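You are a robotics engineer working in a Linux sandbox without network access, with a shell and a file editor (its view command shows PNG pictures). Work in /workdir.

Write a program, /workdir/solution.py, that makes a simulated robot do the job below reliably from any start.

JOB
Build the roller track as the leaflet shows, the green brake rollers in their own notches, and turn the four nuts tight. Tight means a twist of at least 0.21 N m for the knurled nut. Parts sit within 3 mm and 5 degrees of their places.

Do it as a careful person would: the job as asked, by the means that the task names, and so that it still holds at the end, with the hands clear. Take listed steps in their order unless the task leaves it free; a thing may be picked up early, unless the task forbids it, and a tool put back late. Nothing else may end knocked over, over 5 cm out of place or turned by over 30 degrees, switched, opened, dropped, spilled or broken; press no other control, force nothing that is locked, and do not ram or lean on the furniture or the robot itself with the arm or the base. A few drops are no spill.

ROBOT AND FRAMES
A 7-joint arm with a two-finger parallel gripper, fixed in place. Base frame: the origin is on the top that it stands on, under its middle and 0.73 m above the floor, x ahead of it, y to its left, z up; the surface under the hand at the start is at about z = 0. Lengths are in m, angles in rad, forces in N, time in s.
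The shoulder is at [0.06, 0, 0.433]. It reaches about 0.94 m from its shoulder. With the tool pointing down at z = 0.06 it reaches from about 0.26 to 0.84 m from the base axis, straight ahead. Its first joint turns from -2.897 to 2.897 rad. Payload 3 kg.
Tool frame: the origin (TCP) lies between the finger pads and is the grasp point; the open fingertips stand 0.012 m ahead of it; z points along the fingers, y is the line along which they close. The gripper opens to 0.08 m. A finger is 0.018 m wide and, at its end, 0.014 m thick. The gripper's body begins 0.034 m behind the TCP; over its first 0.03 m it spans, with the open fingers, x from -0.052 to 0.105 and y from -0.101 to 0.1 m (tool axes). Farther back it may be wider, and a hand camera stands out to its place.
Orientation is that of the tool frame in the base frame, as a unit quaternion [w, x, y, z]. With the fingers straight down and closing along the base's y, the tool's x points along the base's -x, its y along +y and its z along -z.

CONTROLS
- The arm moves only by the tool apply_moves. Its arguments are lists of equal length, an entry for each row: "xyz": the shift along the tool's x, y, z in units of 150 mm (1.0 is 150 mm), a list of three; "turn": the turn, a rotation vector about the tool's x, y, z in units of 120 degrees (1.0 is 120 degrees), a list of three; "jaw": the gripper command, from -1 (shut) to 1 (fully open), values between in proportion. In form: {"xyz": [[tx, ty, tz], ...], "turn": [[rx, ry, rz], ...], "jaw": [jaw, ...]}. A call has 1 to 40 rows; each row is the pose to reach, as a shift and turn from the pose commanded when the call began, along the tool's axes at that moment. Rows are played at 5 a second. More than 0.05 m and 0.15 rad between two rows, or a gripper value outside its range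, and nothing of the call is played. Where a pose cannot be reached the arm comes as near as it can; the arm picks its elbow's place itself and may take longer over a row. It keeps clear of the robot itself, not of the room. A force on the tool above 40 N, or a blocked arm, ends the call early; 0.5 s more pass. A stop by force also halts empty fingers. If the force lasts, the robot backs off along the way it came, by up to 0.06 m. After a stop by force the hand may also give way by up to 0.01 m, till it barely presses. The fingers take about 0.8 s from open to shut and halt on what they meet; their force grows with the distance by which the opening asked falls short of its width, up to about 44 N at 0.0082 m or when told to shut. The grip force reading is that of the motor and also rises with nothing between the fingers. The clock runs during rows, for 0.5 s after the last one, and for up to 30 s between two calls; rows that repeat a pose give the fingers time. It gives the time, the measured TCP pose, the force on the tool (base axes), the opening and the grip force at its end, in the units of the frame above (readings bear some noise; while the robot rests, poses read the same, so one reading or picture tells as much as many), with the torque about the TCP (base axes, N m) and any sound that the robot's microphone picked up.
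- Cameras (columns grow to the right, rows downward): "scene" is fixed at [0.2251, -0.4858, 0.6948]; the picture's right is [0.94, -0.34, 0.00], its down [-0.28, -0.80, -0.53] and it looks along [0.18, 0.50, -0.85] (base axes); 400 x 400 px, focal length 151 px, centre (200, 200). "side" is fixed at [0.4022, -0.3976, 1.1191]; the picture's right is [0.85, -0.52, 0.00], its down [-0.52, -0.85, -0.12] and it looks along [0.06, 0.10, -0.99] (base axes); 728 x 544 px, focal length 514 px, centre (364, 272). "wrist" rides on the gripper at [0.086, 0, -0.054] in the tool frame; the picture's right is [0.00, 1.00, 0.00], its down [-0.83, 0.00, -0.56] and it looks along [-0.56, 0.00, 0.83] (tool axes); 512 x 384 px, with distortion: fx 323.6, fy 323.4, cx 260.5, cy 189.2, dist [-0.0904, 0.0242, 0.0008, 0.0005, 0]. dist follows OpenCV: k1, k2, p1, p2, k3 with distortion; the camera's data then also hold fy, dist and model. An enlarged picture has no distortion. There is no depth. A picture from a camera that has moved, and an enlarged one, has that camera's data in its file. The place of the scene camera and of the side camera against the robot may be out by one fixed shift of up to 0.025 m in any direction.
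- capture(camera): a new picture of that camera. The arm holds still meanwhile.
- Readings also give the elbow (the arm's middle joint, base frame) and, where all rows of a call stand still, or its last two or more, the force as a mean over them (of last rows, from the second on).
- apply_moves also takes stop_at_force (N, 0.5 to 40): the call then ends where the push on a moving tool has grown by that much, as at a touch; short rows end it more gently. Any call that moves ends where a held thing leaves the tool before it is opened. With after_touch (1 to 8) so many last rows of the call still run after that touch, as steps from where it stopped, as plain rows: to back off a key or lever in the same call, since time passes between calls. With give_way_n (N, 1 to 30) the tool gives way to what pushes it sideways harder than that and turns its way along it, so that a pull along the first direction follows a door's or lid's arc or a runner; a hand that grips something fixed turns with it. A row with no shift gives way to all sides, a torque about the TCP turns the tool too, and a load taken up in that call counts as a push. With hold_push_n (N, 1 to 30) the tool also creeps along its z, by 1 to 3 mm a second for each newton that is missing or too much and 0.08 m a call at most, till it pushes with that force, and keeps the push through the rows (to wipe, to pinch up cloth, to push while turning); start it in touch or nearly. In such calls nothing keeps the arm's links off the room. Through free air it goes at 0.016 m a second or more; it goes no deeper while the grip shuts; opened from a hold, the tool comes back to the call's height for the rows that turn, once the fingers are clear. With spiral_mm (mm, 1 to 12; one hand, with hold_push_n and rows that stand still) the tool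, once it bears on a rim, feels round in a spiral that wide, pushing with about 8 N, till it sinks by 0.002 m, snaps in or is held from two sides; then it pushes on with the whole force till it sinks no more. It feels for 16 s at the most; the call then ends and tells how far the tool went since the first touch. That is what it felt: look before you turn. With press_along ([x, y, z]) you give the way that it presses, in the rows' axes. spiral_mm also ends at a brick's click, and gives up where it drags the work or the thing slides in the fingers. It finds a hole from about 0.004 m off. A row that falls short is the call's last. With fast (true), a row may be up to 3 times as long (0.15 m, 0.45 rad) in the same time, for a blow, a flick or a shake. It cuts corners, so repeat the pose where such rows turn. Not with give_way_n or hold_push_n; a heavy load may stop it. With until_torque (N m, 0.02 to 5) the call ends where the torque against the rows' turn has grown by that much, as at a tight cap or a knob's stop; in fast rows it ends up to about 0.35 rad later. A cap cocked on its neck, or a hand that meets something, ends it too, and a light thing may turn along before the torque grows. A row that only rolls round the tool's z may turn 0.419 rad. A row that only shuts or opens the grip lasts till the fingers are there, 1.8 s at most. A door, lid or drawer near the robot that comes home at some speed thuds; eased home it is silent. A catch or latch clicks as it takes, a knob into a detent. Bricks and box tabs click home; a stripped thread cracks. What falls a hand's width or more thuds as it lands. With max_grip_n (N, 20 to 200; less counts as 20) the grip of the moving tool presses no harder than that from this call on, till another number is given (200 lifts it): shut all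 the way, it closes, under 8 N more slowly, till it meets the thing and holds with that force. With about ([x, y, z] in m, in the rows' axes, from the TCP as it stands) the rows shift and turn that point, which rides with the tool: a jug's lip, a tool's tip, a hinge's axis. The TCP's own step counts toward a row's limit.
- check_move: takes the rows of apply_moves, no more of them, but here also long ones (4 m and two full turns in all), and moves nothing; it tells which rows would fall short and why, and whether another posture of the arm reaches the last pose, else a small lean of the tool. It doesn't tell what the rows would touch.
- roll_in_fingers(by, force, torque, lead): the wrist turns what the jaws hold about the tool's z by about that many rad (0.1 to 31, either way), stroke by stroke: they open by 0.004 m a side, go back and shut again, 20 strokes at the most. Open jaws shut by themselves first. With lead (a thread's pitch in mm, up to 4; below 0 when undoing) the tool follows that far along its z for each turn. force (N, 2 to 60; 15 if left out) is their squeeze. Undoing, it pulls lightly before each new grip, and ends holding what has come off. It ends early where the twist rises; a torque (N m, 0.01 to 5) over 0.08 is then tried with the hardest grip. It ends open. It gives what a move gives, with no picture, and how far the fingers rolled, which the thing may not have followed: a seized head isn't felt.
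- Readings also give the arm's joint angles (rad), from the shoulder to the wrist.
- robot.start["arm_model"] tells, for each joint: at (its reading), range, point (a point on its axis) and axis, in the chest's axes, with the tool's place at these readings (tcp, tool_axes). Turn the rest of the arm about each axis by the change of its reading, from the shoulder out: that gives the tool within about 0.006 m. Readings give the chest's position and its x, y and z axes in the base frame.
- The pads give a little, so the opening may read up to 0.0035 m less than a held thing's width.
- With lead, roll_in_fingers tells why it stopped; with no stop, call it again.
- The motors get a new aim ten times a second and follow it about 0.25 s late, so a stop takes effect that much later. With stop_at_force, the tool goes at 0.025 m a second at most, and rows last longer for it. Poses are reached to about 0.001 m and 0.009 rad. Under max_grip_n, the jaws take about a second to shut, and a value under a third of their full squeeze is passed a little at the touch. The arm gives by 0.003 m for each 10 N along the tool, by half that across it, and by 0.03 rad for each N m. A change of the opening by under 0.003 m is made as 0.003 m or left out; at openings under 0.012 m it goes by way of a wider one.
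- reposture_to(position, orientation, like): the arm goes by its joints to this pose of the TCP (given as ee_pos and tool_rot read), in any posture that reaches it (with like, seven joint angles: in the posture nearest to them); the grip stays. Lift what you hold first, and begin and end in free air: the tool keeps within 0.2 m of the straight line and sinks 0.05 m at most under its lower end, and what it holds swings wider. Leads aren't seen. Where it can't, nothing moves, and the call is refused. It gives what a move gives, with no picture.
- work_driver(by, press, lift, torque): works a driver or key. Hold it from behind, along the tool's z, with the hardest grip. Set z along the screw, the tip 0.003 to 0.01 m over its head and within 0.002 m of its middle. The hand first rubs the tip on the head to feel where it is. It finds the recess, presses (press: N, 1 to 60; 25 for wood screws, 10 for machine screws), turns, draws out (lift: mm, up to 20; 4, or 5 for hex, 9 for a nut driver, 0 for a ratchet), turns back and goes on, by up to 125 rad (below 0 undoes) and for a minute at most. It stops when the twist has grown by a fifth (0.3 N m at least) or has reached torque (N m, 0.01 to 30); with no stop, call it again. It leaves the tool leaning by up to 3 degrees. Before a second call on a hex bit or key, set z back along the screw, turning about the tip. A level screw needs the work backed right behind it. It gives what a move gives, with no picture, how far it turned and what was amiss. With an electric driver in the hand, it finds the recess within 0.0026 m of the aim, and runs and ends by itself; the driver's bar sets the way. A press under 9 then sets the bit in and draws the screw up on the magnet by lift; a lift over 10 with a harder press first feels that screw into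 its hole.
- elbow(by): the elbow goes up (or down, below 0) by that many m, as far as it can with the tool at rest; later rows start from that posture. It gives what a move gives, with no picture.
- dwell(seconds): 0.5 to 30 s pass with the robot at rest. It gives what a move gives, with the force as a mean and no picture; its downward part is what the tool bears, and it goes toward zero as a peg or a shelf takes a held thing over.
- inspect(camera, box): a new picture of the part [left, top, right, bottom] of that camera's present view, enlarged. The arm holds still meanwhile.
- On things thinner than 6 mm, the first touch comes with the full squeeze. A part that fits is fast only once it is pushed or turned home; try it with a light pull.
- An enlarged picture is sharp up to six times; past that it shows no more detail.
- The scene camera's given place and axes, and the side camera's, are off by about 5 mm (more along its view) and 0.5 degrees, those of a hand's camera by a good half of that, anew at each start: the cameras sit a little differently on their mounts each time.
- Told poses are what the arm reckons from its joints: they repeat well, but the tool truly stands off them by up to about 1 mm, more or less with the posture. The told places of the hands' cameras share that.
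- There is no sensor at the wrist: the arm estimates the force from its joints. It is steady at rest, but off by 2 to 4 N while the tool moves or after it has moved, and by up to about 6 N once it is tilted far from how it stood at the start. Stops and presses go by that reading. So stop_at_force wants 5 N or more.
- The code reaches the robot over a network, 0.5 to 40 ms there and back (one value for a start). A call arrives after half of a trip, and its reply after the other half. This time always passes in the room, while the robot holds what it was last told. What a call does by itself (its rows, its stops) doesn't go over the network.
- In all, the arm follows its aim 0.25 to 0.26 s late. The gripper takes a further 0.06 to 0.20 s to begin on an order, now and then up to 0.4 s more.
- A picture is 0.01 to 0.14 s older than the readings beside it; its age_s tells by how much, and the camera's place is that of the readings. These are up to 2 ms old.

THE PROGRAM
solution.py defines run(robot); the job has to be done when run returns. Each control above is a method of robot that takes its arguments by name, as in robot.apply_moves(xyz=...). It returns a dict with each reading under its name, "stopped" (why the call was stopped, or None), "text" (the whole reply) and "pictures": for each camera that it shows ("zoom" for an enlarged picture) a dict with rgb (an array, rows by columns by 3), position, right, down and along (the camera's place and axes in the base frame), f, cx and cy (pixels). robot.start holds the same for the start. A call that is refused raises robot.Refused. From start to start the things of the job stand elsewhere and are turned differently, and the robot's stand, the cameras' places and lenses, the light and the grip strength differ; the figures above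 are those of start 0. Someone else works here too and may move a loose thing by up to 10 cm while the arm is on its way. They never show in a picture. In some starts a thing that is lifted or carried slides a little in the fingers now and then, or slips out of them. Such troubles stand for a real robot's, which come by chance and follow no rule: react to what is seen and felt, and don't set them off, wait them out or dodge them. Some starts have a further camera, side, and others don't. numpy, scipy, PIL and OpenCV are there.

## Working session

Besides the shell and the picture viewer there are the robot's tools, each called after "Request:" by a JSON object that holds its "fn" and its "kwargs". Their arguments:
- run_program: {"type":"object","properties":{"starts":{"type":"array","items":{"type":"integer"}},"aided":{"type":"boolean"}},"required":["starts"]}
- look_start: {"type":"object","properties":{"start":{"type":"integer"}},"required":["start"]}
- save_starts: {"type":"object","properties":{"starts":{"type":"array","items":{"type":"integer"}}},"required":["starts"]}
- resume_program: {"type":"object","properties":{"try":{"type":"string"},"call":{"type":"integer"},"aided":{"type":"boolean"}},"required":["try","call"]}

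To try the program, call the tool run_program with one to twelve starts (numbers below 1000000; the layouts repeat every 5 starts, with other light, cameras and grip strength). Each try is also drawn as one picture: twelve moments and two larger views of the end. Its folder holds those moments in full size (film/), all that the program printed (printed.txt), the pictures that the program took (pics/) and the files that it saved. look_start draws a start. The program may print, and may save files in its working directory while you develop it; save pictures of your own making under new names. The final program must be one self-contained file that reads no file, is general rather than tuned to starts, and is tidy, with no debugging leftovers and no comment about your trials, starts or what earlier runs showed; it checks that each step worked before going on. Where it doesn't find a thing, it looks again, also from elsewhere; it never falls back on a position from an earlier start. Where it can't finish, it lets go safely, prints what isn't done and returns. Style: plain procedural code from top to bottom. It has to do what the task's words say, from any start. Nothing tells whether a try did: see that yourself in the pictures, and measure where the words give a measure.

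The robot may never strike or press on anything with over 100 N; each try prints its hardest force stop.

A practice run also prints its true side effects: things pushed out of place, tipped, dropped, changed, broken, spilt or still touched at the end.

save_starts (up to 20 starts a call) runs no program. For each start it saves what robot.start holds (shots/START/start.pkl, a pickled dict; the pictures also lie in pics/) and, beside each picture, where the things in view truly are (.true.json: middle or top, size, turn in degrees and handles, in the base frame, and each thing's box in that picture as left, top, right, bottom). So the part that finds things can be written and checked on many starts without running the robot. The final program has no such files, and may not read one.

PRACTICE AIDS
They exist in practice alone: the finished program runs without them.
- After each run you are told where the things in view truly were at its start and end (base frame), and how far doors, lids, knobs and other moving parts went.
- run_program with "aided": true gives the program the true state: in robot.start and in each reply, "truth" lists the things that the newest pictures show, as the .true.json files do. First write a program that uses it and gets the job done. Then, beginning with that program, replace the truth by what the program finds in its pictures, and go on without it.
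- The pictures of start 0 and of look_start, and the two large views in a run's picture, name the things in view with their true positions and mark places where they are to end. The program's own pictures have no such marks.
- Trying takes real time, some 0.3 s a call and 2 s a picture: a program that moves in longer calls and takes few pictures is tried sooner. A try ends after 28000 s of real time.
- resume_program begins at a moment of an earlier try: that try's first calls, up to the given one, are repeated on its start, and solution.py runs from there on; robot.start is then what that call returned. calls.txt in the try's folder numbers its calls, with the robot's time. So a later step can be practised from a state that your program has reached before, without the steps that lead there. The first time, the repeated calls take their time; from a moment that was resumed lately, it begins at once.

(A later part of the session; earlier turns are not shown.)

```bash
cd /workdir; ls; wc -l dev/*.py; cat build.sh; cat lg
```

```text
build.sh
dev
lg
pics
runs
shots
solution.py
start0
v
    49 dev/base.py
    94 dev/dbg.py
    21 dev/e1.py
    20 dev/e2.py
    35 dev/e3.py
    27 dev/e4.py
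    16 dev/e5.py
    23 dev/e6.py
    35 dev/e7.py
    13 dev/e8.py
    34 dev/e9.py
    43 dev/fit0.py
    21 dev/kin.py
    13 dev/mont.py
    56 dev/mot.py
    17 dev/o1.py
    11 dev/o2.py
    18 dev/o3.py
     8 dev/o4.py
    14 dev/o5.py
    29 dev/o6.py
     9 dev/o7.py
    25 dev/o8.py
    29 dev/off.py
   159 dev/p1_geo.py
   416 dev/p2_see.py
   159 dev/p3_move.py
   388 dev/p4_job.py
    16 dev/show.py
    42 dev/t.py
    22 dev/t2.py
    32 dev/t3.py
    36 dev/t4.py
    16 dev/t5.py
     8 dev/t6.py
     8 dev/t7.py
     9 dev/t_a.py
    15 dev/t_b.py
    11 dev/t_c.py
    14 dev/t_d.py
     5 dev/t_r.py
    16 dev/tri.py
    74 dev/vis.py
  2106 total
#!/bin/bash
# build.sh [dbg [trial.py [statefile]]]
cd /workdir
cat dev/p1_geo.py dev/p2_see.py dev/p3_move.py dev/p4_job.py > solution.py
if [ "$1" = dbg ]; then cat dev/dbg.py >> solution.py
  [ -n "$2" ] && cat "$2" >> solution.py
  [ -n "$3" ] && echo "STATE = '$(base64 -w0 $3)'" >> solution.py
fi
python3 -m pyflakes solution.py 2>/dev/null | head; python3 -c "import ast;ast.parse(open('solution.py').read())"
#!/bin/bash
# lg run from to [width]
awk -v a=$2 -v b=$3 '{n=substr($0,2,4)+0; if (substr($0,1,1)=="[" && n>=a && n<=b) print}' /workdir/runs/$1*/log.txt | sed -e 's/, /,/g' -e 's/the force on the tool changed.*/TOUCH/' -e "s/{'stop_at_force': \([0-9]*\)}/s\1/" -e 's/  */ /g' -e "s/ q $//" | cut -c1-${4:-170}
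```

```bash
cd /workdir; cat dev/p1_geo.py dev/p2_see.py
```

```text
"""Builds the roller track of the leaflet: rollers and end stop, then the rails, then the nuts.

Things are found by fitting simple solid models to the edges in the hand camera's pictures.
Poses are 4 x 4 matrices in the base frame; lengths are in m and angles in rad.
"""
import itertools

import cv2
import numpy as np
from scipy.spatial.transform import Rotation

inv = np.linalg.inv
norm = np.linalg.norm
QUARTER = np.pi / 2


# ---------------------------------------------------------------- geometry

def pose(place=(0, 0, 0), turn=(0, 0, 0)):
    T = np.eye(4)
    T[:3, :3] = Rotation.from_rotvec(turn).as_matrix()
    T[:3, 3] = place
    return T


def level(place, yaw=0.0):
    return pose(place, (0, 0, yaw))


def raised(T, height):
    return pose((0, 0, height)) @ T


def backed(tool, by):
    return tool @ pose((0, 0, -by))


def apply(T, points):
    return np.asarray(points, float) @ T[:3, :3].T + T[:3, 3]


def difference(A, B):
    """The shift and the turn that lead from A to B, in A's axes."""
    D = inv(A) @ B
    return D[:3, 3], Rotation.from_matrix(D[:3, :3]).as_rotvec()


def distance(A, B):
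    return norm(A[:3, 3] - B[:3, 3])


def heading(T):
    return np.arctan2(T[1, 0], T[0, 0])


def both_ways(*amounts):
    return [0] + [sign * amount for amount in amounts for sign in (1, -1)]


def box(x, y, z, bevel=0.0):
    """The corners of a box with the given extents."""
    corners = np.array(list(itertools.product(x, y, z)), float)
    if not bevel:
        return corners
    inward = np.sign(corners.mean(0) - corners) * bevel
    return np.vstack([corners + inward * keep for keep in 1 - np.eye(3)])


def drum(rings, axis):
    """The corners of a round solid, given as (radius, place along the axis) pairs."""
    a = np.linspace(0, 2 * np.pi, 48, endpoint=False)
    corners = [np.c_[r * np.cos(a), r * np.sin(a), np.full(len(a), at)] for r, at in rings]
    return np.roll(np.vstack(corners), axis + 1, axis=1)


def blocks(T, solids):
    """Solids as obstacles: for each, the way into its axes and its extents there."""
    return [(inv(T), solid.min(0), solid.max(0)) for solid in solids]


# ---------------------------------------------------------------- the kit

# A part's origin is its middle; x runs along it and z is up. The fingers close along its y.
#   tint:  weighs the logarithms of red, green and blue so that it outscores its surroundings
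#   marks: dark discs on it (holes, bearings), each with the way it faces
#   rest:  the height of its middle as it is laid out;  rise: where it is held, above its middle
#   spin:  the axis that it is round about;  play: how far a guess at its pose may be out
#   nest:  the piece of tray or holder that stands round it;  entry: how deep it goes into its place
SIDES = (-1, 1)
DARK = (-0.35, -0.35, -0.35)
WALL_TOP = 0.045
STUD_TOP = 0.0752
NOTCHES = 0.1337 - 0.04187 * np.arange(8)  # counted from the end stop's slot
SLOT = 0.1637
SEATED_NUT = 0.071
PITCH = 0.001
TIGHT = 0.21
STROKE = 1.8
STUDS = list(itertools.product((-0.186, 0.186), (-0.081, 0.081)))

FRAME = dict(
    name='frame', colour='blue', tint=(-1, 0, 1), size=(0.43, 0.19), rest=0.0, marks=[],
    solids=[box((-0.2, 0.2), (s * 0.07, s * 0.0918), (0, WALL_TOP), 0.0003) for s in SIDES]
    + [box(x, (-0.075, 0.075), (0, 0.012), 0.0003) for x in ((-0.2, -0.176), (-0.022, 0.002), (0.176, 0.2))]
    + [box((s * 0.185, s * 0.222), (-0.0122, 0.0122), (0, 0.004), 0.0003) for s in SIDES])

STEEL = dict(
    name='steel roller', colour='grey', tint=None, size=(0.162, 0.026), rest=0.026, rise=0.004, spin=0,
    solids=[drum([(r, s * x) for s in SIDES for r, x in ((0.013, 0.0635), (0.0115, 0.0665))], 0),
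            drum([(r, s * x) for s in SIDES for r, x in ((0.004, 0.08), (0.003, 0.081))], 0)],
    marks=[(drum([(0.011, s * 0.0665)], 0), (s, 0, 0)) for s in SIDES],
    nest=[box((s * 0.07, s * 0.089), (-0.023, 0.023), (-0.026, 0.004)) for s in SIDES]
    + [box((-0.07, 0.07), (-0.023, 0.023), (-0.026, -0.02))],
    play=(0.02, 0.02, 0.015, 0, 0.08, 0.2), slide=(0.005, 0.001, 0.005, 0, 0.1, 0.01), entry=0.013)

GREEN = dict(STEEL, name='green roller', colour='green', tint=(-1, 1, 0))

STOP = dict(
    name='end stop', colour='red', tint=(1, -1, 0), size=(0.163, 0.0075), rest=0.038, rise=0.026, spin=None,
    solids=[box((-0.0676, 0.0676), (-0.00375, 0.00375), (-0.033, 0.033), 0.0004),
            box((-0.0815, 0.0815), (-0.00375, 0.00375), (-0.033, -0.0036), 0.0004)],
    marks=[], nest=[box((-0.055, 0.055), (-0.016, 0.016), (-0.038, -0.013))],
    play=(0.02, 0.02, 0.005, 0.05, 0.03, 0.2), slide=(0.005, 0.001, 0.005, 0, 0.1, 0.01), entry=0.03)

RAIL = dict(
    name='rail', colour='yellow', tint=(1, 0, -1), size=(0.4, 0.02), rest=0.009, rise=0.0085, spin=None,
    solids=[box((-0.2, 0.2), (-0.01, 0.01), (-0.009, 0.009), 0.0005)],
    marks=[(drum([(0.0036, 0.009)], 2) + (s * 0.186, 0, 0), (0, 0, 1)) for s in SIDES],
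    nest=[], play=(0.03, 0.02, 0.002, 0, 0.005, 0.2), slide=(0, 0.001, 0.005, 0, 0.1, 0.01), entry=0.0305)

NUT = dict(
    name='nut', colour='yellow', tint=(1, 0, -1), size=(0.028, 0.028), rest=0.0087, rise=0.007, spin=2,
    solids=[drum([(0.0125, -0.0041), (0.0131, -0.0033), (0.0131, 0.0075), (0.0124, 0.0087)], 2),
            drum([(0.0091, -0.0083), (0.0091, 0)], 2)],
    marks=[(drum([(0.0033, 0.0087)], 2), (0, 0, 1))],
    nest=[], play=(0.02, 0.02, 0.002, 0, 0, 0), slide=(0.001, 0.001, 0.001, 0, 0.05, 0), entry=0.006)

# The robot: its shoulder, its stand and the bench under it, and its hand in the tool's axes.
SHOULDER = np.array([0.06, 0, 0.433])
STAND = [box((-0.21, 0.15), (-0.115, 0.115), (0, 0.1)), box((-2, 2), (-2, 2), (-1, 0))]
LENS = np.array([0.086, 0, -0.054])
SIGHT = np.array([-0.562, 0, 0.827])
LENS_IN_CAMERA_AXES = np.array([0, -0.0408, -0.093])
HAND = [box((-0.023, 0.023), (-0.101, 0.101), (-0.06, -0.034)), box((-0.031, 0.031), (-0.101, 0.101), (-0.1, -0.06)),
        box((-0.052, -0.02), (-0.03, 0.03), (-0.09, -0.041)), box((0.07, 0.105), (-0.022, 0.022), (-0.085, -0.046))]
DOWN = np.diag([-1.0, 1.0, -1.0, 1.0])
YAWS = (-1.85, 1.9)  # the ways the hand can face all over the bench, given its last joint's range


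def finger_solids(opening):
    half = opening / 2
    return ([box((-0.009, 0.009), (s * half, s * (half + 0.014)), (-0.01, 0.012)) for s in SIDES]
            + [box((-0.011, 0.011), (s * (half + 0.002), s * (half + y)), (-0.034, z))
               for s in SIDES for y, z in ((0.02, -0.008), (0.028, -0.016))])


# What the robot knows at present: its last readings, the cameras' corrections, the things seen.
now = dict(jaw=1.0, mount=np.eye(4), white={}, held=None, loose=[], placed=[], nests=[])


# ---------------------------------------------------------------- seeing

def as_view(shot, camera):
    u, _, vt = np.linalg.svd(np.c_[shot['right'], shot['down'], shot['along']])
    told = np.eye(4)
    told[:3, :3] = u @ vt
    told[:3, 3] = shot['position']
    if camera == 'wrist':
        told[:3, 3] = now['tool'][:3, 3] + told[:3, :3] @ LENS_IN_CAMERA_AXES
    rgb = cv2.GaussianBlur(shot['rgb'].astype(np.float32), (0, 0), 0.6)
    tone = np.log(cv2.GaussianBlur(rgb, (0, 0), 0.6) + 3)
    white = now['white'].setdefault(camera, np.median(tone.reshape(-1, 3), 0))
    fingers = [(way, low - 0.002, high + 0.002) for way, low, high in blocks(now['tool'], finger_solids(now['width']))]
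    return dict(rgb=rgb, tone=tone - white, told=told, camera=told @ now['mount'] if camera == 'wrist' else told,
                f=shot['f'], centre=np.array([shot['cx'], shot['cy']]) - 0.5, fingers=fingers)


def look(robot, camera='wrist', window=None):
    """An undistorted picture of the camera's whole view, or of a window of it."""
    height, width = now['shapes'][camera]
    reply = robot.inspect(camera=camera, box=window or [0, 0, width, height])
    return as_view(reply['pictures']['zoom'], camera)


def look_closer(robot, view, uv):
    """An enlarged picture round these pixels of a whole view of the hand camera."""
    height, width = now['shapes']['wrist']
    size = np.array([width, height])
    half = size / 2 * np.clip(1.5 * (np.ptp(uv, axis=0) / size).max(), 1 / 6, 1)
    middle = view['centre'] + 1.04 * ((uv.min(0) + uv.max(0)) / 2 - view['centre'])
    middle = np.clip(middle, half, size - half)
    return look(robot, window=[int(v) for v in (*(middle - half), *(middle + half))])


def pixels(view, in_camera):
    return view['f'] * in_camera[..., :2] / in_camera[..., 2:] + view['centre']


def project(view, points):
    return pixels(view, apply(inv(view['camera']), points))


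def on_plane(view, uv, height):
    """Where the lines of sight through these pixels meet a level plane."""
    rays = np.c_[(uv - view['centre']) / view['f'], np.ones(len(uv))] @ view['camera'][:3, :3].T
    eye = view['camera'][:3, 3]
    return eye + rays * ((height - eye[2]) / np.minimum(rays[:, 2], -1e-3))[:, None]


def sample(image, uv, mode=cv2.INTER_LINEAR):
    uv = uv.astype(np.float32)
    return cv2.remap(image, uv[..., 0], uv[..., 1], mode, borderMode=cv2.BORDER_REPLICATE)


def coloured(tone, colour):
    red, blue = tone[..., 0] - tone[..., 1], tone[..., 2] - tone[..., 1]
    if colour == 'blue':
        return (blue - red > 0.4) & (blue > 0.15)
    if colour == 'yellow':
        return (blue < -0.62) & (red > 0) & (red < 0.6)
    if colour == 'red':
        return (red > 0.7) & (blue > -0.4)
    if colour == 'green':
        return (red < -0.4) & (blue < -0.1)
    return (np.abs(red) < 0.17) & (np.abs(blue) < 0.2)


def silhouette(view, to_camera, solid):
    """The corners of a convex solid's outline, in its own axes and in the picture."""
    depth = apply(to_camera, solid)[:, 2] - 0.015
    front = depth > 0
    if not front.any():
        return None
    if not front.all():
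        a, b = solid[front][:, None], solid[~front][None]
        share = depth[front][:, None] / (depth[front][:, None] - depth[~front][None])
        solid = np.vstack([solid[front], (a + (b - a) * share[..., None]).reshape(-1, 3)])
    uv = pixels(view, apply(to_camera, solid))
    order = cv2.convexHull(uv.astype(np.float32), returnPoints=False)[:, 0]
    return solid[order], uv[order]


def cover(view, T, solids):
    """The pixels that these solids fill."""
    mask = np.zeros(view['rgb'].shape[:2], np.uint8)
    for solid in solids:
        hull = silhouette(view, inv(view['camera']) @ T, solid)
        if hull is not None:
            cv2.fillConvexPoly(mask, np.round(hull[1] * 8).astype(np.int32), 1, shift=3)
    return mask


def outline(view, T, solid):
    """Points evenly spread on a solid's outline: in its axes, in the picture, and the way outward."""
    to_camera = inv(view['camera']) @ T
    hull = silhouette(view, to_camera, solid)
    if hull is None:
        return np.zeros((0, 3)), np.zeros((0, 2)), np.zeros((0, 2))
    corners, uv = (np.vstack([h, h[:1]]) for h in hull)
    depth = apply(to_camera, corners)[:, 2]
    run = np.r_[0, np.cumsum(norm(np.diff(uv, axis=0), axis=1))]
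    spacing = np.clip(run[-1] / 30, 2, 5)
    at = np.arange(spacing / 2, run[-1], spacing)
    k = np.searchsorted(run, at) - 1
    t = (at - run[k]) / (run[k + 1] - run[k])
    t = t * depth[k] / (t * depth[k] + (1 - t) * depth[k + 1])
    points = corners[k] + (corners[k + 1] - corners[k]) * t[:, None]
    along = uv[k + 1] - uv[k]
    along /= norm(along, axis=1, keepdims=True)
    return points, pixels(view, apply(to_camera, points)), along[:, ::-1] * (1, -1)


def hidden(view, points, obstacles):
    """Tells which points lie behind an obstacle."""
    eye = view['camera'][:3, 3]
    behind = np.zeros(len(points), bool)
    for way, low, high in obstacles:
        start = apply(way, eye)
        ray = apply(way, points) - start + 1e-12
        a, b = (low - start) / ray, (high - start) / ray
        enter, leave = np.minimum(a, b).max(1), np.maximum(a, b).min(1)
        behind |= (enter < leave) & (leave > 0) & (enter < 1 - 0.002 / norm(ray, axis=1))
    return behind


def nearest_edges(view, uv, outward, tint, reach):
    """Searches across an outline for a step in colour; gives its offset and whether there is one."""
    steps = np.arange(-reach - 5, reach + 6)
    line = uv[:, None] + outward[:, None] * steps[None, :, None]
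    along = outward[:, None, ::-1] * (1, -1)
    profile = np.mean([sample(view['rgb'], line + along * by) for by in (-1.5, 0, 1.5)], 0)
    tone = np.log(profile + 6)
    step = (tone[:, 3:-7] + tone[:, 4:-6] - tone[:, 6:-4] - tone[:, 7:-3]) / 2
    if tint is None:
        slope = (tone[:, :-10] - tone[:, 3:-7] + tone[:, 7:-3] - tone[:, 10:]) / 2
        shade = np.maximum(np.abs(step.mean(2)) - np.abs(slope.mean(2)), 0)
        strength = np.minimum(0.7 * shade, 0.3) + 1.6 * norm(step - step.mean(2, keepdims=True), axis=2)
    else:
        strength = step @ np.array(tint, float)
    best = np.argmax(strength * (1 - 0.4 * (steps[5:-5] / reach) ** 2), 1)
    rows = np.arange(len(best))
    window = profile[rows[:, None], best[:, None] + np.arange(11)]
    inner, outer = window[:, 1:3].mean(1), window[:, 8:10].mean(1)
    inside = np.einsum('nkc,nc->n', window[:, 3:8] - outer[:, None], inner - outer)
    inside = inside / (((inner - outer) ** 2).sum(1) + 1e-6) - 2.5
    found = strength[rows, best] > (0.07 if tint is None else 0.15)
    return steps[5:-5][best] + np.where(np.abs(inside) < 1.5, inside, 0), found


def edges(view, part, T, reach, obstacles):
    """Pairs the points of a part's outline that should show with the edges found near them."""
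    eye = apply(inv(T), view['camera'][:3, 3])
    height, width = view['rgb'].shape[:2]
    filled = cover(view, T, part['solids'])
    marks = [mark for mark, facing in part['marks'] if (eye - mark[0]) @ facing > 0.2 * norm(eye - mark[0])]
    pairs = [(np.zeros((0, 3)), np.zeros((0, 2)), np.zeros((0, 2)), np.zeros(0, bool))]
    for solid, is_mark in [(s, False) for s in part['solids']] + [(m, True) for m in marks]:
        points, uv, outward = outline(view, T, solid)
        shown = (uv > 6).all(1) & (uv < (width - 7, height - 7)).all(1)
        shown &= ~hidden(view, apply(T, points), view['fingers'] + obstacles)
        if shown.any() and not is_mark:
            along = outward[:, ::-1] * (1, -1)
            beside = np.stack([uv + outward * a + along * b for a in (2.5, 5) for b in (-2, 0, 2)], 1)
            shown &= ~sample(filled, beside, cv2.INTER_NEAREST).any(1)
        if shown.any():
            points, uv, outward = points[shown], uv[shown], outward[shown]
            offset, found = nearest_edges(view, uv, outward, DARK if is_mark else part['tint'], reach)
            pairs.append((points, uv + outward * offset[:, None], outward, found))
    return [np.concatenate(column) for column in zip(*pairs)]


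def misfit(view, T, pairs):
    points, uv, outward, found = pairs
    return np.where(found, ((project(view, apply(T, points)) - uv) * outward).sum(1), 1e3)


def solve(residuals, x, play, scales):
    """Robust least squares over several views; play tells how far from zero each unknown may lie."""
    free = np.flatnonzero(play)
    prior = 1 / np.asarray(play, float)[free] ** 2
    scale = np.concatenate([np.full(len(r), s) for r, s in zip(residuals(x), scales)])
    x = x.copy()
    for _ in range(4):
        r = np.concatenate(residuals(x))
        J = np.stack([np.concatenate(residuals(x + 1e-6 * np.eye(len(x))[k])) - r for k in free], 1) / 1e-6
        weight = 0.25 / (1 + (r / scale) ** 2) ** 2
        x[free] -= np.linalg.solve(J.T @ (J * weight[:, None]) + np.diag(prior), J.T @ (weight * r) + prior * x[free])
    return x


def fit(views, part, guess, play, obstacles=(), slack=0.015):
    """The pose near the guess at which a part's outline lies on the edges, and how well it does.

    Besides the pose, each view may show the part a little too thick or thin. The agreement is the
    share of the outline that is matched, in the worst view, with the part's ends counting double.
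    """
    x = np.zeros(6 + len(views))
    scales = [view['f'] / distance(guess, view['camera']) for view in views]
    for share in (1, 0.6, 0.3, 0, 0):
        reaches = [int(np.clip(share * slack * scale, 3, 40)) for scale in scales]
        T = guess @ pose(x[:3], x[3:6])
        pairs = [edges(view, part, T, reach, list(obstacles)) for view, reach in zip(views, reaches)]
        if min(found.sum() for *_, found in pairs) < 12:
            return guess, 0.0

        def residuals(x):
            T = guess @ pose(x[:3], x[3:6])
            return [misfit(v, T, p) + swell for v, p, swell in zip(views, pairs, x[6:])]

        x = solve(residuals, x, list(play) + [0.5] * len(views), [reach / 2 for reach in reaches])
    agreement = []
    for r, (points, *_), scale in zip(residuals(x), pairs, scales):
        matched = np.abs(r) < max(1.2, 0.0006 * scale)
        at_end = np.abs(points[:, 0]) > 0.39 * part['size'][0]
        agreement.append((matched.mean() + (matched[at_end].mean() if at_end.sum() > 8 else matched.mean())) / 2)
    return guess @ pose(x[:3], x[3:6]), min(agreement)


def calibrate(views, frame):
    """Finds the hand camera's true mounting together with the frame's pose."""
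    play = [0.02, 0.02, 0, 0, 0, 0.1] + [0.004] * 3 + [0.006] * 3 + [0.5]
    x = np.zeros(13)
    for reach in (16, 10, 6, 4, 3):
        pairs = [edges(view, FRAME, frame @ pose(x[:3], x[3:6]), reach, []) for view in views]

        def residuals(x):
            T, mount = frame @ pose(x[:3], x[3:6]), pose(x[6:9], x[9:12])
            return [misfit(dict(v, camera=v['told'] @ mount), T, p) + x[12] for v, p in zip(views, pairs)]

        x = solve(residuals, x, play, [reach / 2] * len(views))
        now['mount'] = pose(x[6:9], x[9:12])
        for view in views:
            view['camera'] = view['told'] @ now['mount']
    return frame @ pose(x[:3], x[3:6]), np.mean(np.abs(np.concatenate(residuals(x))) < 1.2)


def blobs(mask, least):
    """The outlines of a mask's patches, as pixels."""
    contours, _ = cv2.findContours(mask.astype(np.uint8), cv2.RETR_EXTERNAL, cv2.CHAIN_APPROX_NONE)
    return [c[:, 0].astype(float) for c in contours if cv2.contourArea(c) >= least]


def guesses_by_colour(view, part, known):
    """Rough poses from the patches that have a part's colour and about its length."""
    mask = cv2.morphologyEx((coloured(view['tone'], part['colour']) & ~known).astype(np.uint8),
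                            cv2.MORPH_CLOSE, np.ones((3, 3), np.uint8))
    height = part['rest']
    length, width = part['size']
    guesses = []
    for uv in blobs(mask, 25):
        flat = on_plane(view, uv, height + (0.02 if part is FRAME else 0))[:, :2]
        middle, sides, angle = cv2.minAreaRect(flat.astype(np.float32))
        if 0.6 * length < max(sides) < 1.2 * length + 0.02 and 0.5 * width < min(sides) < width + 0.45 * length + 0.01:
            yaw = np.radians(angle) + (QUARTER if sides[0] < sides[1] else 0)
            guesses.append(level((*middle, height), yaw))
    return guesses


def guesses_by_edges(view, part, known, centre):
    """Rough poses of rollers: pairs of parallel edges with the right colour between them."""
    cell, n = 0.0015, 321
    height = 0.028
    grid = (np.stack(np.meshgrid(np.arange(n), np.arange(n)), -1) - n // 2) * cell + centre[:2]
    in_camera = apply(inv(view['camera']), np.dstack([grid, np.full((n, n), height)]))
    in_camera[..., 2] = np.maximum(in_camera[..., 2], 1e-3)
    uv = pixels(view, in_camera)
    shown = (uv > 0).all(2) & (uv < view['rgb'].shape[1::-1]).all(2)
    tone = sample(view['tone'], uv)
    own = coloured(tone, part['colour']) & shown & (sample(known.astype(np.uint8), uv, cv2.INTER_NEAREST) == 0)
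    tone = tone - 0.6 * tone.mean(2, keepdims=True)
    gx, gy = (cv2.Sobel(tone, cv2.CV_32F, *axis) / 4 * shown[..., None] for axis in ((1, 0), (0, 1)))
    xx, xy, yy = (gx * gx).sum(2), (gx * gy).sum(2), (gy * gy).sum(2)
    best, best_yaw = np.zeros((n, n), np.float32), np.zeros((n, n))
    for degrees in range(0, 180, 3):
        c, s = np.cos(np.radians(degrees)), np.sin(np.radians(degrees))
        along = np.sqrt(np.abs(c * c * xx + 2 * c * s * xy + s * s * yy))
        across = np.sqrt(np.abs(s * s * xx - 2 * c * s * xy + c * c * yy))
        maps = np.dstack([np.clip(across - 2 * along, 0, 0.1) * 10, np.clip(along, 0, 0.15) / 0.15, own])
        turn = cv2.getRotationMatrix2D((n // 2, n // 2), degrees, 1)
        side, end, body = cv2.split(cv2.warpAffine(maps.astype(np.float32), turn, (n, n)))
        side = cv2.dilate(cv2.blur(side, (75, 1)), np.ones((3, 1), np.uint8))
        tips = cv2.dilate(cv2.blur(end, (1, 13)), np.ones((1, 9), np.uint8))
        score = np.minimum(np.roll(side, 9, 0), np.roll(side, -9, 0)) * cv2.blur(body, (81, 11)) ** 2
        score *= (0.3 + (np.roll(tips, 44, 1) + np.roll(tips, -44, 1)) / 2) * (1 - cv2.blur(end, (75, 9)))
        score = cv2.warpAffine(score, turn, (n, n), flags=cv2.WARP_INVERSE_MAP | cv2.INTER_LINEAR)
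        best_yaw[score > best] = np.radians(degrees)
        best = np.maximum(best, score)
    guesses = []
    while best.max() > 0.12 and len(guesses) < 8:
        at = np.unravel_index(best.argmax(), best.shape)
        guesses.append(level((*grid[at], height), best_yaw[at]))
        near = np.abs((grid - grid[at]) @ guesses[-1][:2, :2])
        best[(near[..., 0] < 0.09) & (near[..., 1] < 0.014)] = 0
    return guesses


def obstacles(without=None):
    """All that is known to stand on the bench, but for a loose thing at the given pose."""
    things = now['placed'] + [(part, T) for part, T in now['loose'] if without is None or distance(T, without) > 0.018]
    studs = [box((x - 0.004, x + 0.004), (y - 0.004, y + 0.004), (0, STUD_TOP)) for x, y in STUDS]
    found = blocks(now['frame'], FRAME['solids'] + studs)
    for part, T in things:
        found += blocks(T, part['solids'])
    for part, T in now['nests'] + now['loose']:
        if abs(T[2, 3] - part['rest']) < 0.005:
            found += blocks(level((*T[:2, 3], part['rest']), heading(T)), part['nest'])
    return found


def gleam(view, T):
    """How much brighter than both of its flanks the brightest line along a roller is."""
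    eye = apply(inv(T), view['camera'][:3, 3])
    across = np.array([0, -eye[2], eye[1]]) / norm(eye[1:])
    points = np.linspace(-0.055, 0.055, 23)[:, None, None] * (1, 0, 0) + np.linspace(-0.0115, 0.0115, 13)[:, None] * across
    profile = np.median(sample(view['tone'], project(view, apply(T, points))).mean(2), 0)
    peak = profile.argmax()
    return profile[peak] - max(profile[:peak + 1].min(), profile[peak:].min())


def detect(view, part):
    """The poses of the loose parts of one kind in a picture."""
    known = cover(view, now['tool'], finger_solids(now['width']))
    for other, T in now['placed']:
        known |= cover(view, T, other['solids'])
    known = cv2.dilate(known, np.ones((5, 5), np.uint8)) > 0
    if part['spin'] == 0:
        guesses = guesses_by_edges(view, part, known, on_plane(view, view['centre'][None], 0.02)[0])
    else:
        guesses = guesses_by_colour(view, part, known)
    fits = [fit([view], part, T, np.multiply(part['play'], (1, 1, 0.3, 1, 0.3, 1)), obstacles(T), 0.008) for T in guesses]
    found = []
    for T, agreement in sorted(fits, key=lambda pair: -pair[1]):
        taken = found + [U for _, U in now['placed']]
        like = agreement > 0.5 and (part is not STEEL or gleam(view, T) > 0.28)
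        if like and -0.01 < T[2, 3] < 0.09 and all(distance(T, U) > 0.022 for U in taken):
            found.append(T)
    return found


def in_sight(view, points):
    """Tells whether all these points are in the picture and clear of the fingers."""
    height, width = view['rgb'].shape[:2]
    uv = project(view, points)
    inside = (uv > 8).all() and (uv < (width - 8, height - 8)).all()
    return inside and (apply(inv(view['camera']), points)[:, 2] > 0).all() and not hidden(view, points, view['fingers']).any()


def ends(part, T):
    return apply(T, [(s * part['size'][0] / 2, 0, 0) for s in SIDES])


def take_stock(view, parts):
    """Brings the list of loose parts up to date with what a picture shows."""
    for part in parts:
        found = detect(view, part)
        whole = [T for T in found if in_sight(view, ends(part, T))]
        kept = [(kind, T) for kind, T in now['loose'] if kind is not part or not any(overlap(part, T, U) for U in whole)]
        cut = [T for T in found if not any(overlap(part, T, U) for U in whole + [U for kind, U in kept if kind is part])]
        now['loose'] = kept + [(part, T) for T in whole + cut]


def overlap(part, A, B):
    """Tells whether two sightings of a kind of part are of the same one."""
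    along, across, _ = np.abs(difference(A, B)[0])
    return across < 0.018 and along < max(0.018, part['size'][0] / 2)


# ---------------------------------------------------------------- the leaflet

def read_drawing(view):
    """The green rollers' notches, if the picture's middle shows the track drawn from above."""
    tone = view['tone']
    masks = {colour: coloured(tone, colour) for colour in ('yellow', 'green', 'blue')}
    masks['red'] = (tone[..., 0] - tone[..., 1] > 0.5) & (tone[..., 2] - tone[..., 1] > -0.35)
    ink = cv2.dilate(np.any(list(masks.values()), axis=0).astype(np.uint8), np.ones((9, 9), np.uint8))
    middle = np.array(ink.shape[::-1]) / 2
    patches = [uv for uv in blobs(ink, 5000) if cv2.pointPolygonTest(uv.astype(np.float32), tuple(middle), False) > 0]
    if not patches:
        return None
    drawing = cv2.fillPoly(np.zeros_like(ink), [patches[0].astype(np.int32)], 1) > 0
    rails, reds, greens = (sorted(blobs(masks[c] & drawing, 60), key=len)[::-1] for c in ('yellow', 'red', 'green'))
    if len(rails) < 2 or not reds or len(greens) < 2:
        return None
    hull = cv2.convexHull(np.vstack(rails).astype(np.float32))[:, 0]
    rectangle = cv2.boxPoints(cv2.minAreaRect(hull))
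    corners = np.array([hull[np.argmin(norm(hull - corner, axis=1))] for corner in rectangle])
    if norm(corners[0] - corners[1]) < norm(corners[1] - corners[2]):
        corners = np.roll(corners, 1, axis=0)
    plan = cv2.getPerspectiveTransform(corners, np.float32([(-0.2, -0.091), (0.2, -0.091), (0.2, 0.091), (-0.2, 0.091)]))
    red, *greens = (cv2.perspectiveTransform(uv[None], plan)[0] for uv in reds[:1] + greens[:2])
    places = np.array([(uv.min(0) + uv.max(0)) / 2 for uv in [red] + greens])
    places[:, 0] *= np.sign(places[0, 0])
    notches = [int(np.argmin(np.abs(NOTCHES - x))) for x in places[1:, 0]]
    errors = places - [(x, 0) for x in (SLOT, *NOTCHES[notches])]
    square = all(np.ptp(uv[:, 0]) < 0.036 and np.ptp(uv[:, 1]) > 0.11 for uv in greens)
    return sorted(notches) if square and np.abs(errors).max() < 0.009 and notches[0] != notches[1] else None


def ink(view):
    """The pixels that are clearly coloured, with the gaps between near ones closed."""
    tone = view['tone']
    strong = (np.ptp(tone, axis=2) > 0.33).astype(np.uint8)
    size = int(view['f'] / 80) | 1
    return cv2.morphologyEx(strong, cv2.MORPH_CLOSE, np.ones((size, size), np.uint8))


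def drawings(view):
    """The outlines of the patches of print that may show the track, the most nearly oblong first."""
    found = []
    for uv in blobs(ink(view), 600):
        hull = cv2.convexHull(uv.astype(np.float32))
        short, long = sorted(cv2.minAreaRect(hull)[1])
        if 1.5 < long / short < 4 and long < 200:
            found.append((cv2.contourArea(hull) / (short * long), uv))
    return [uv for _, uv in sorted(found, key=lambda pair: -pair[0])]
```

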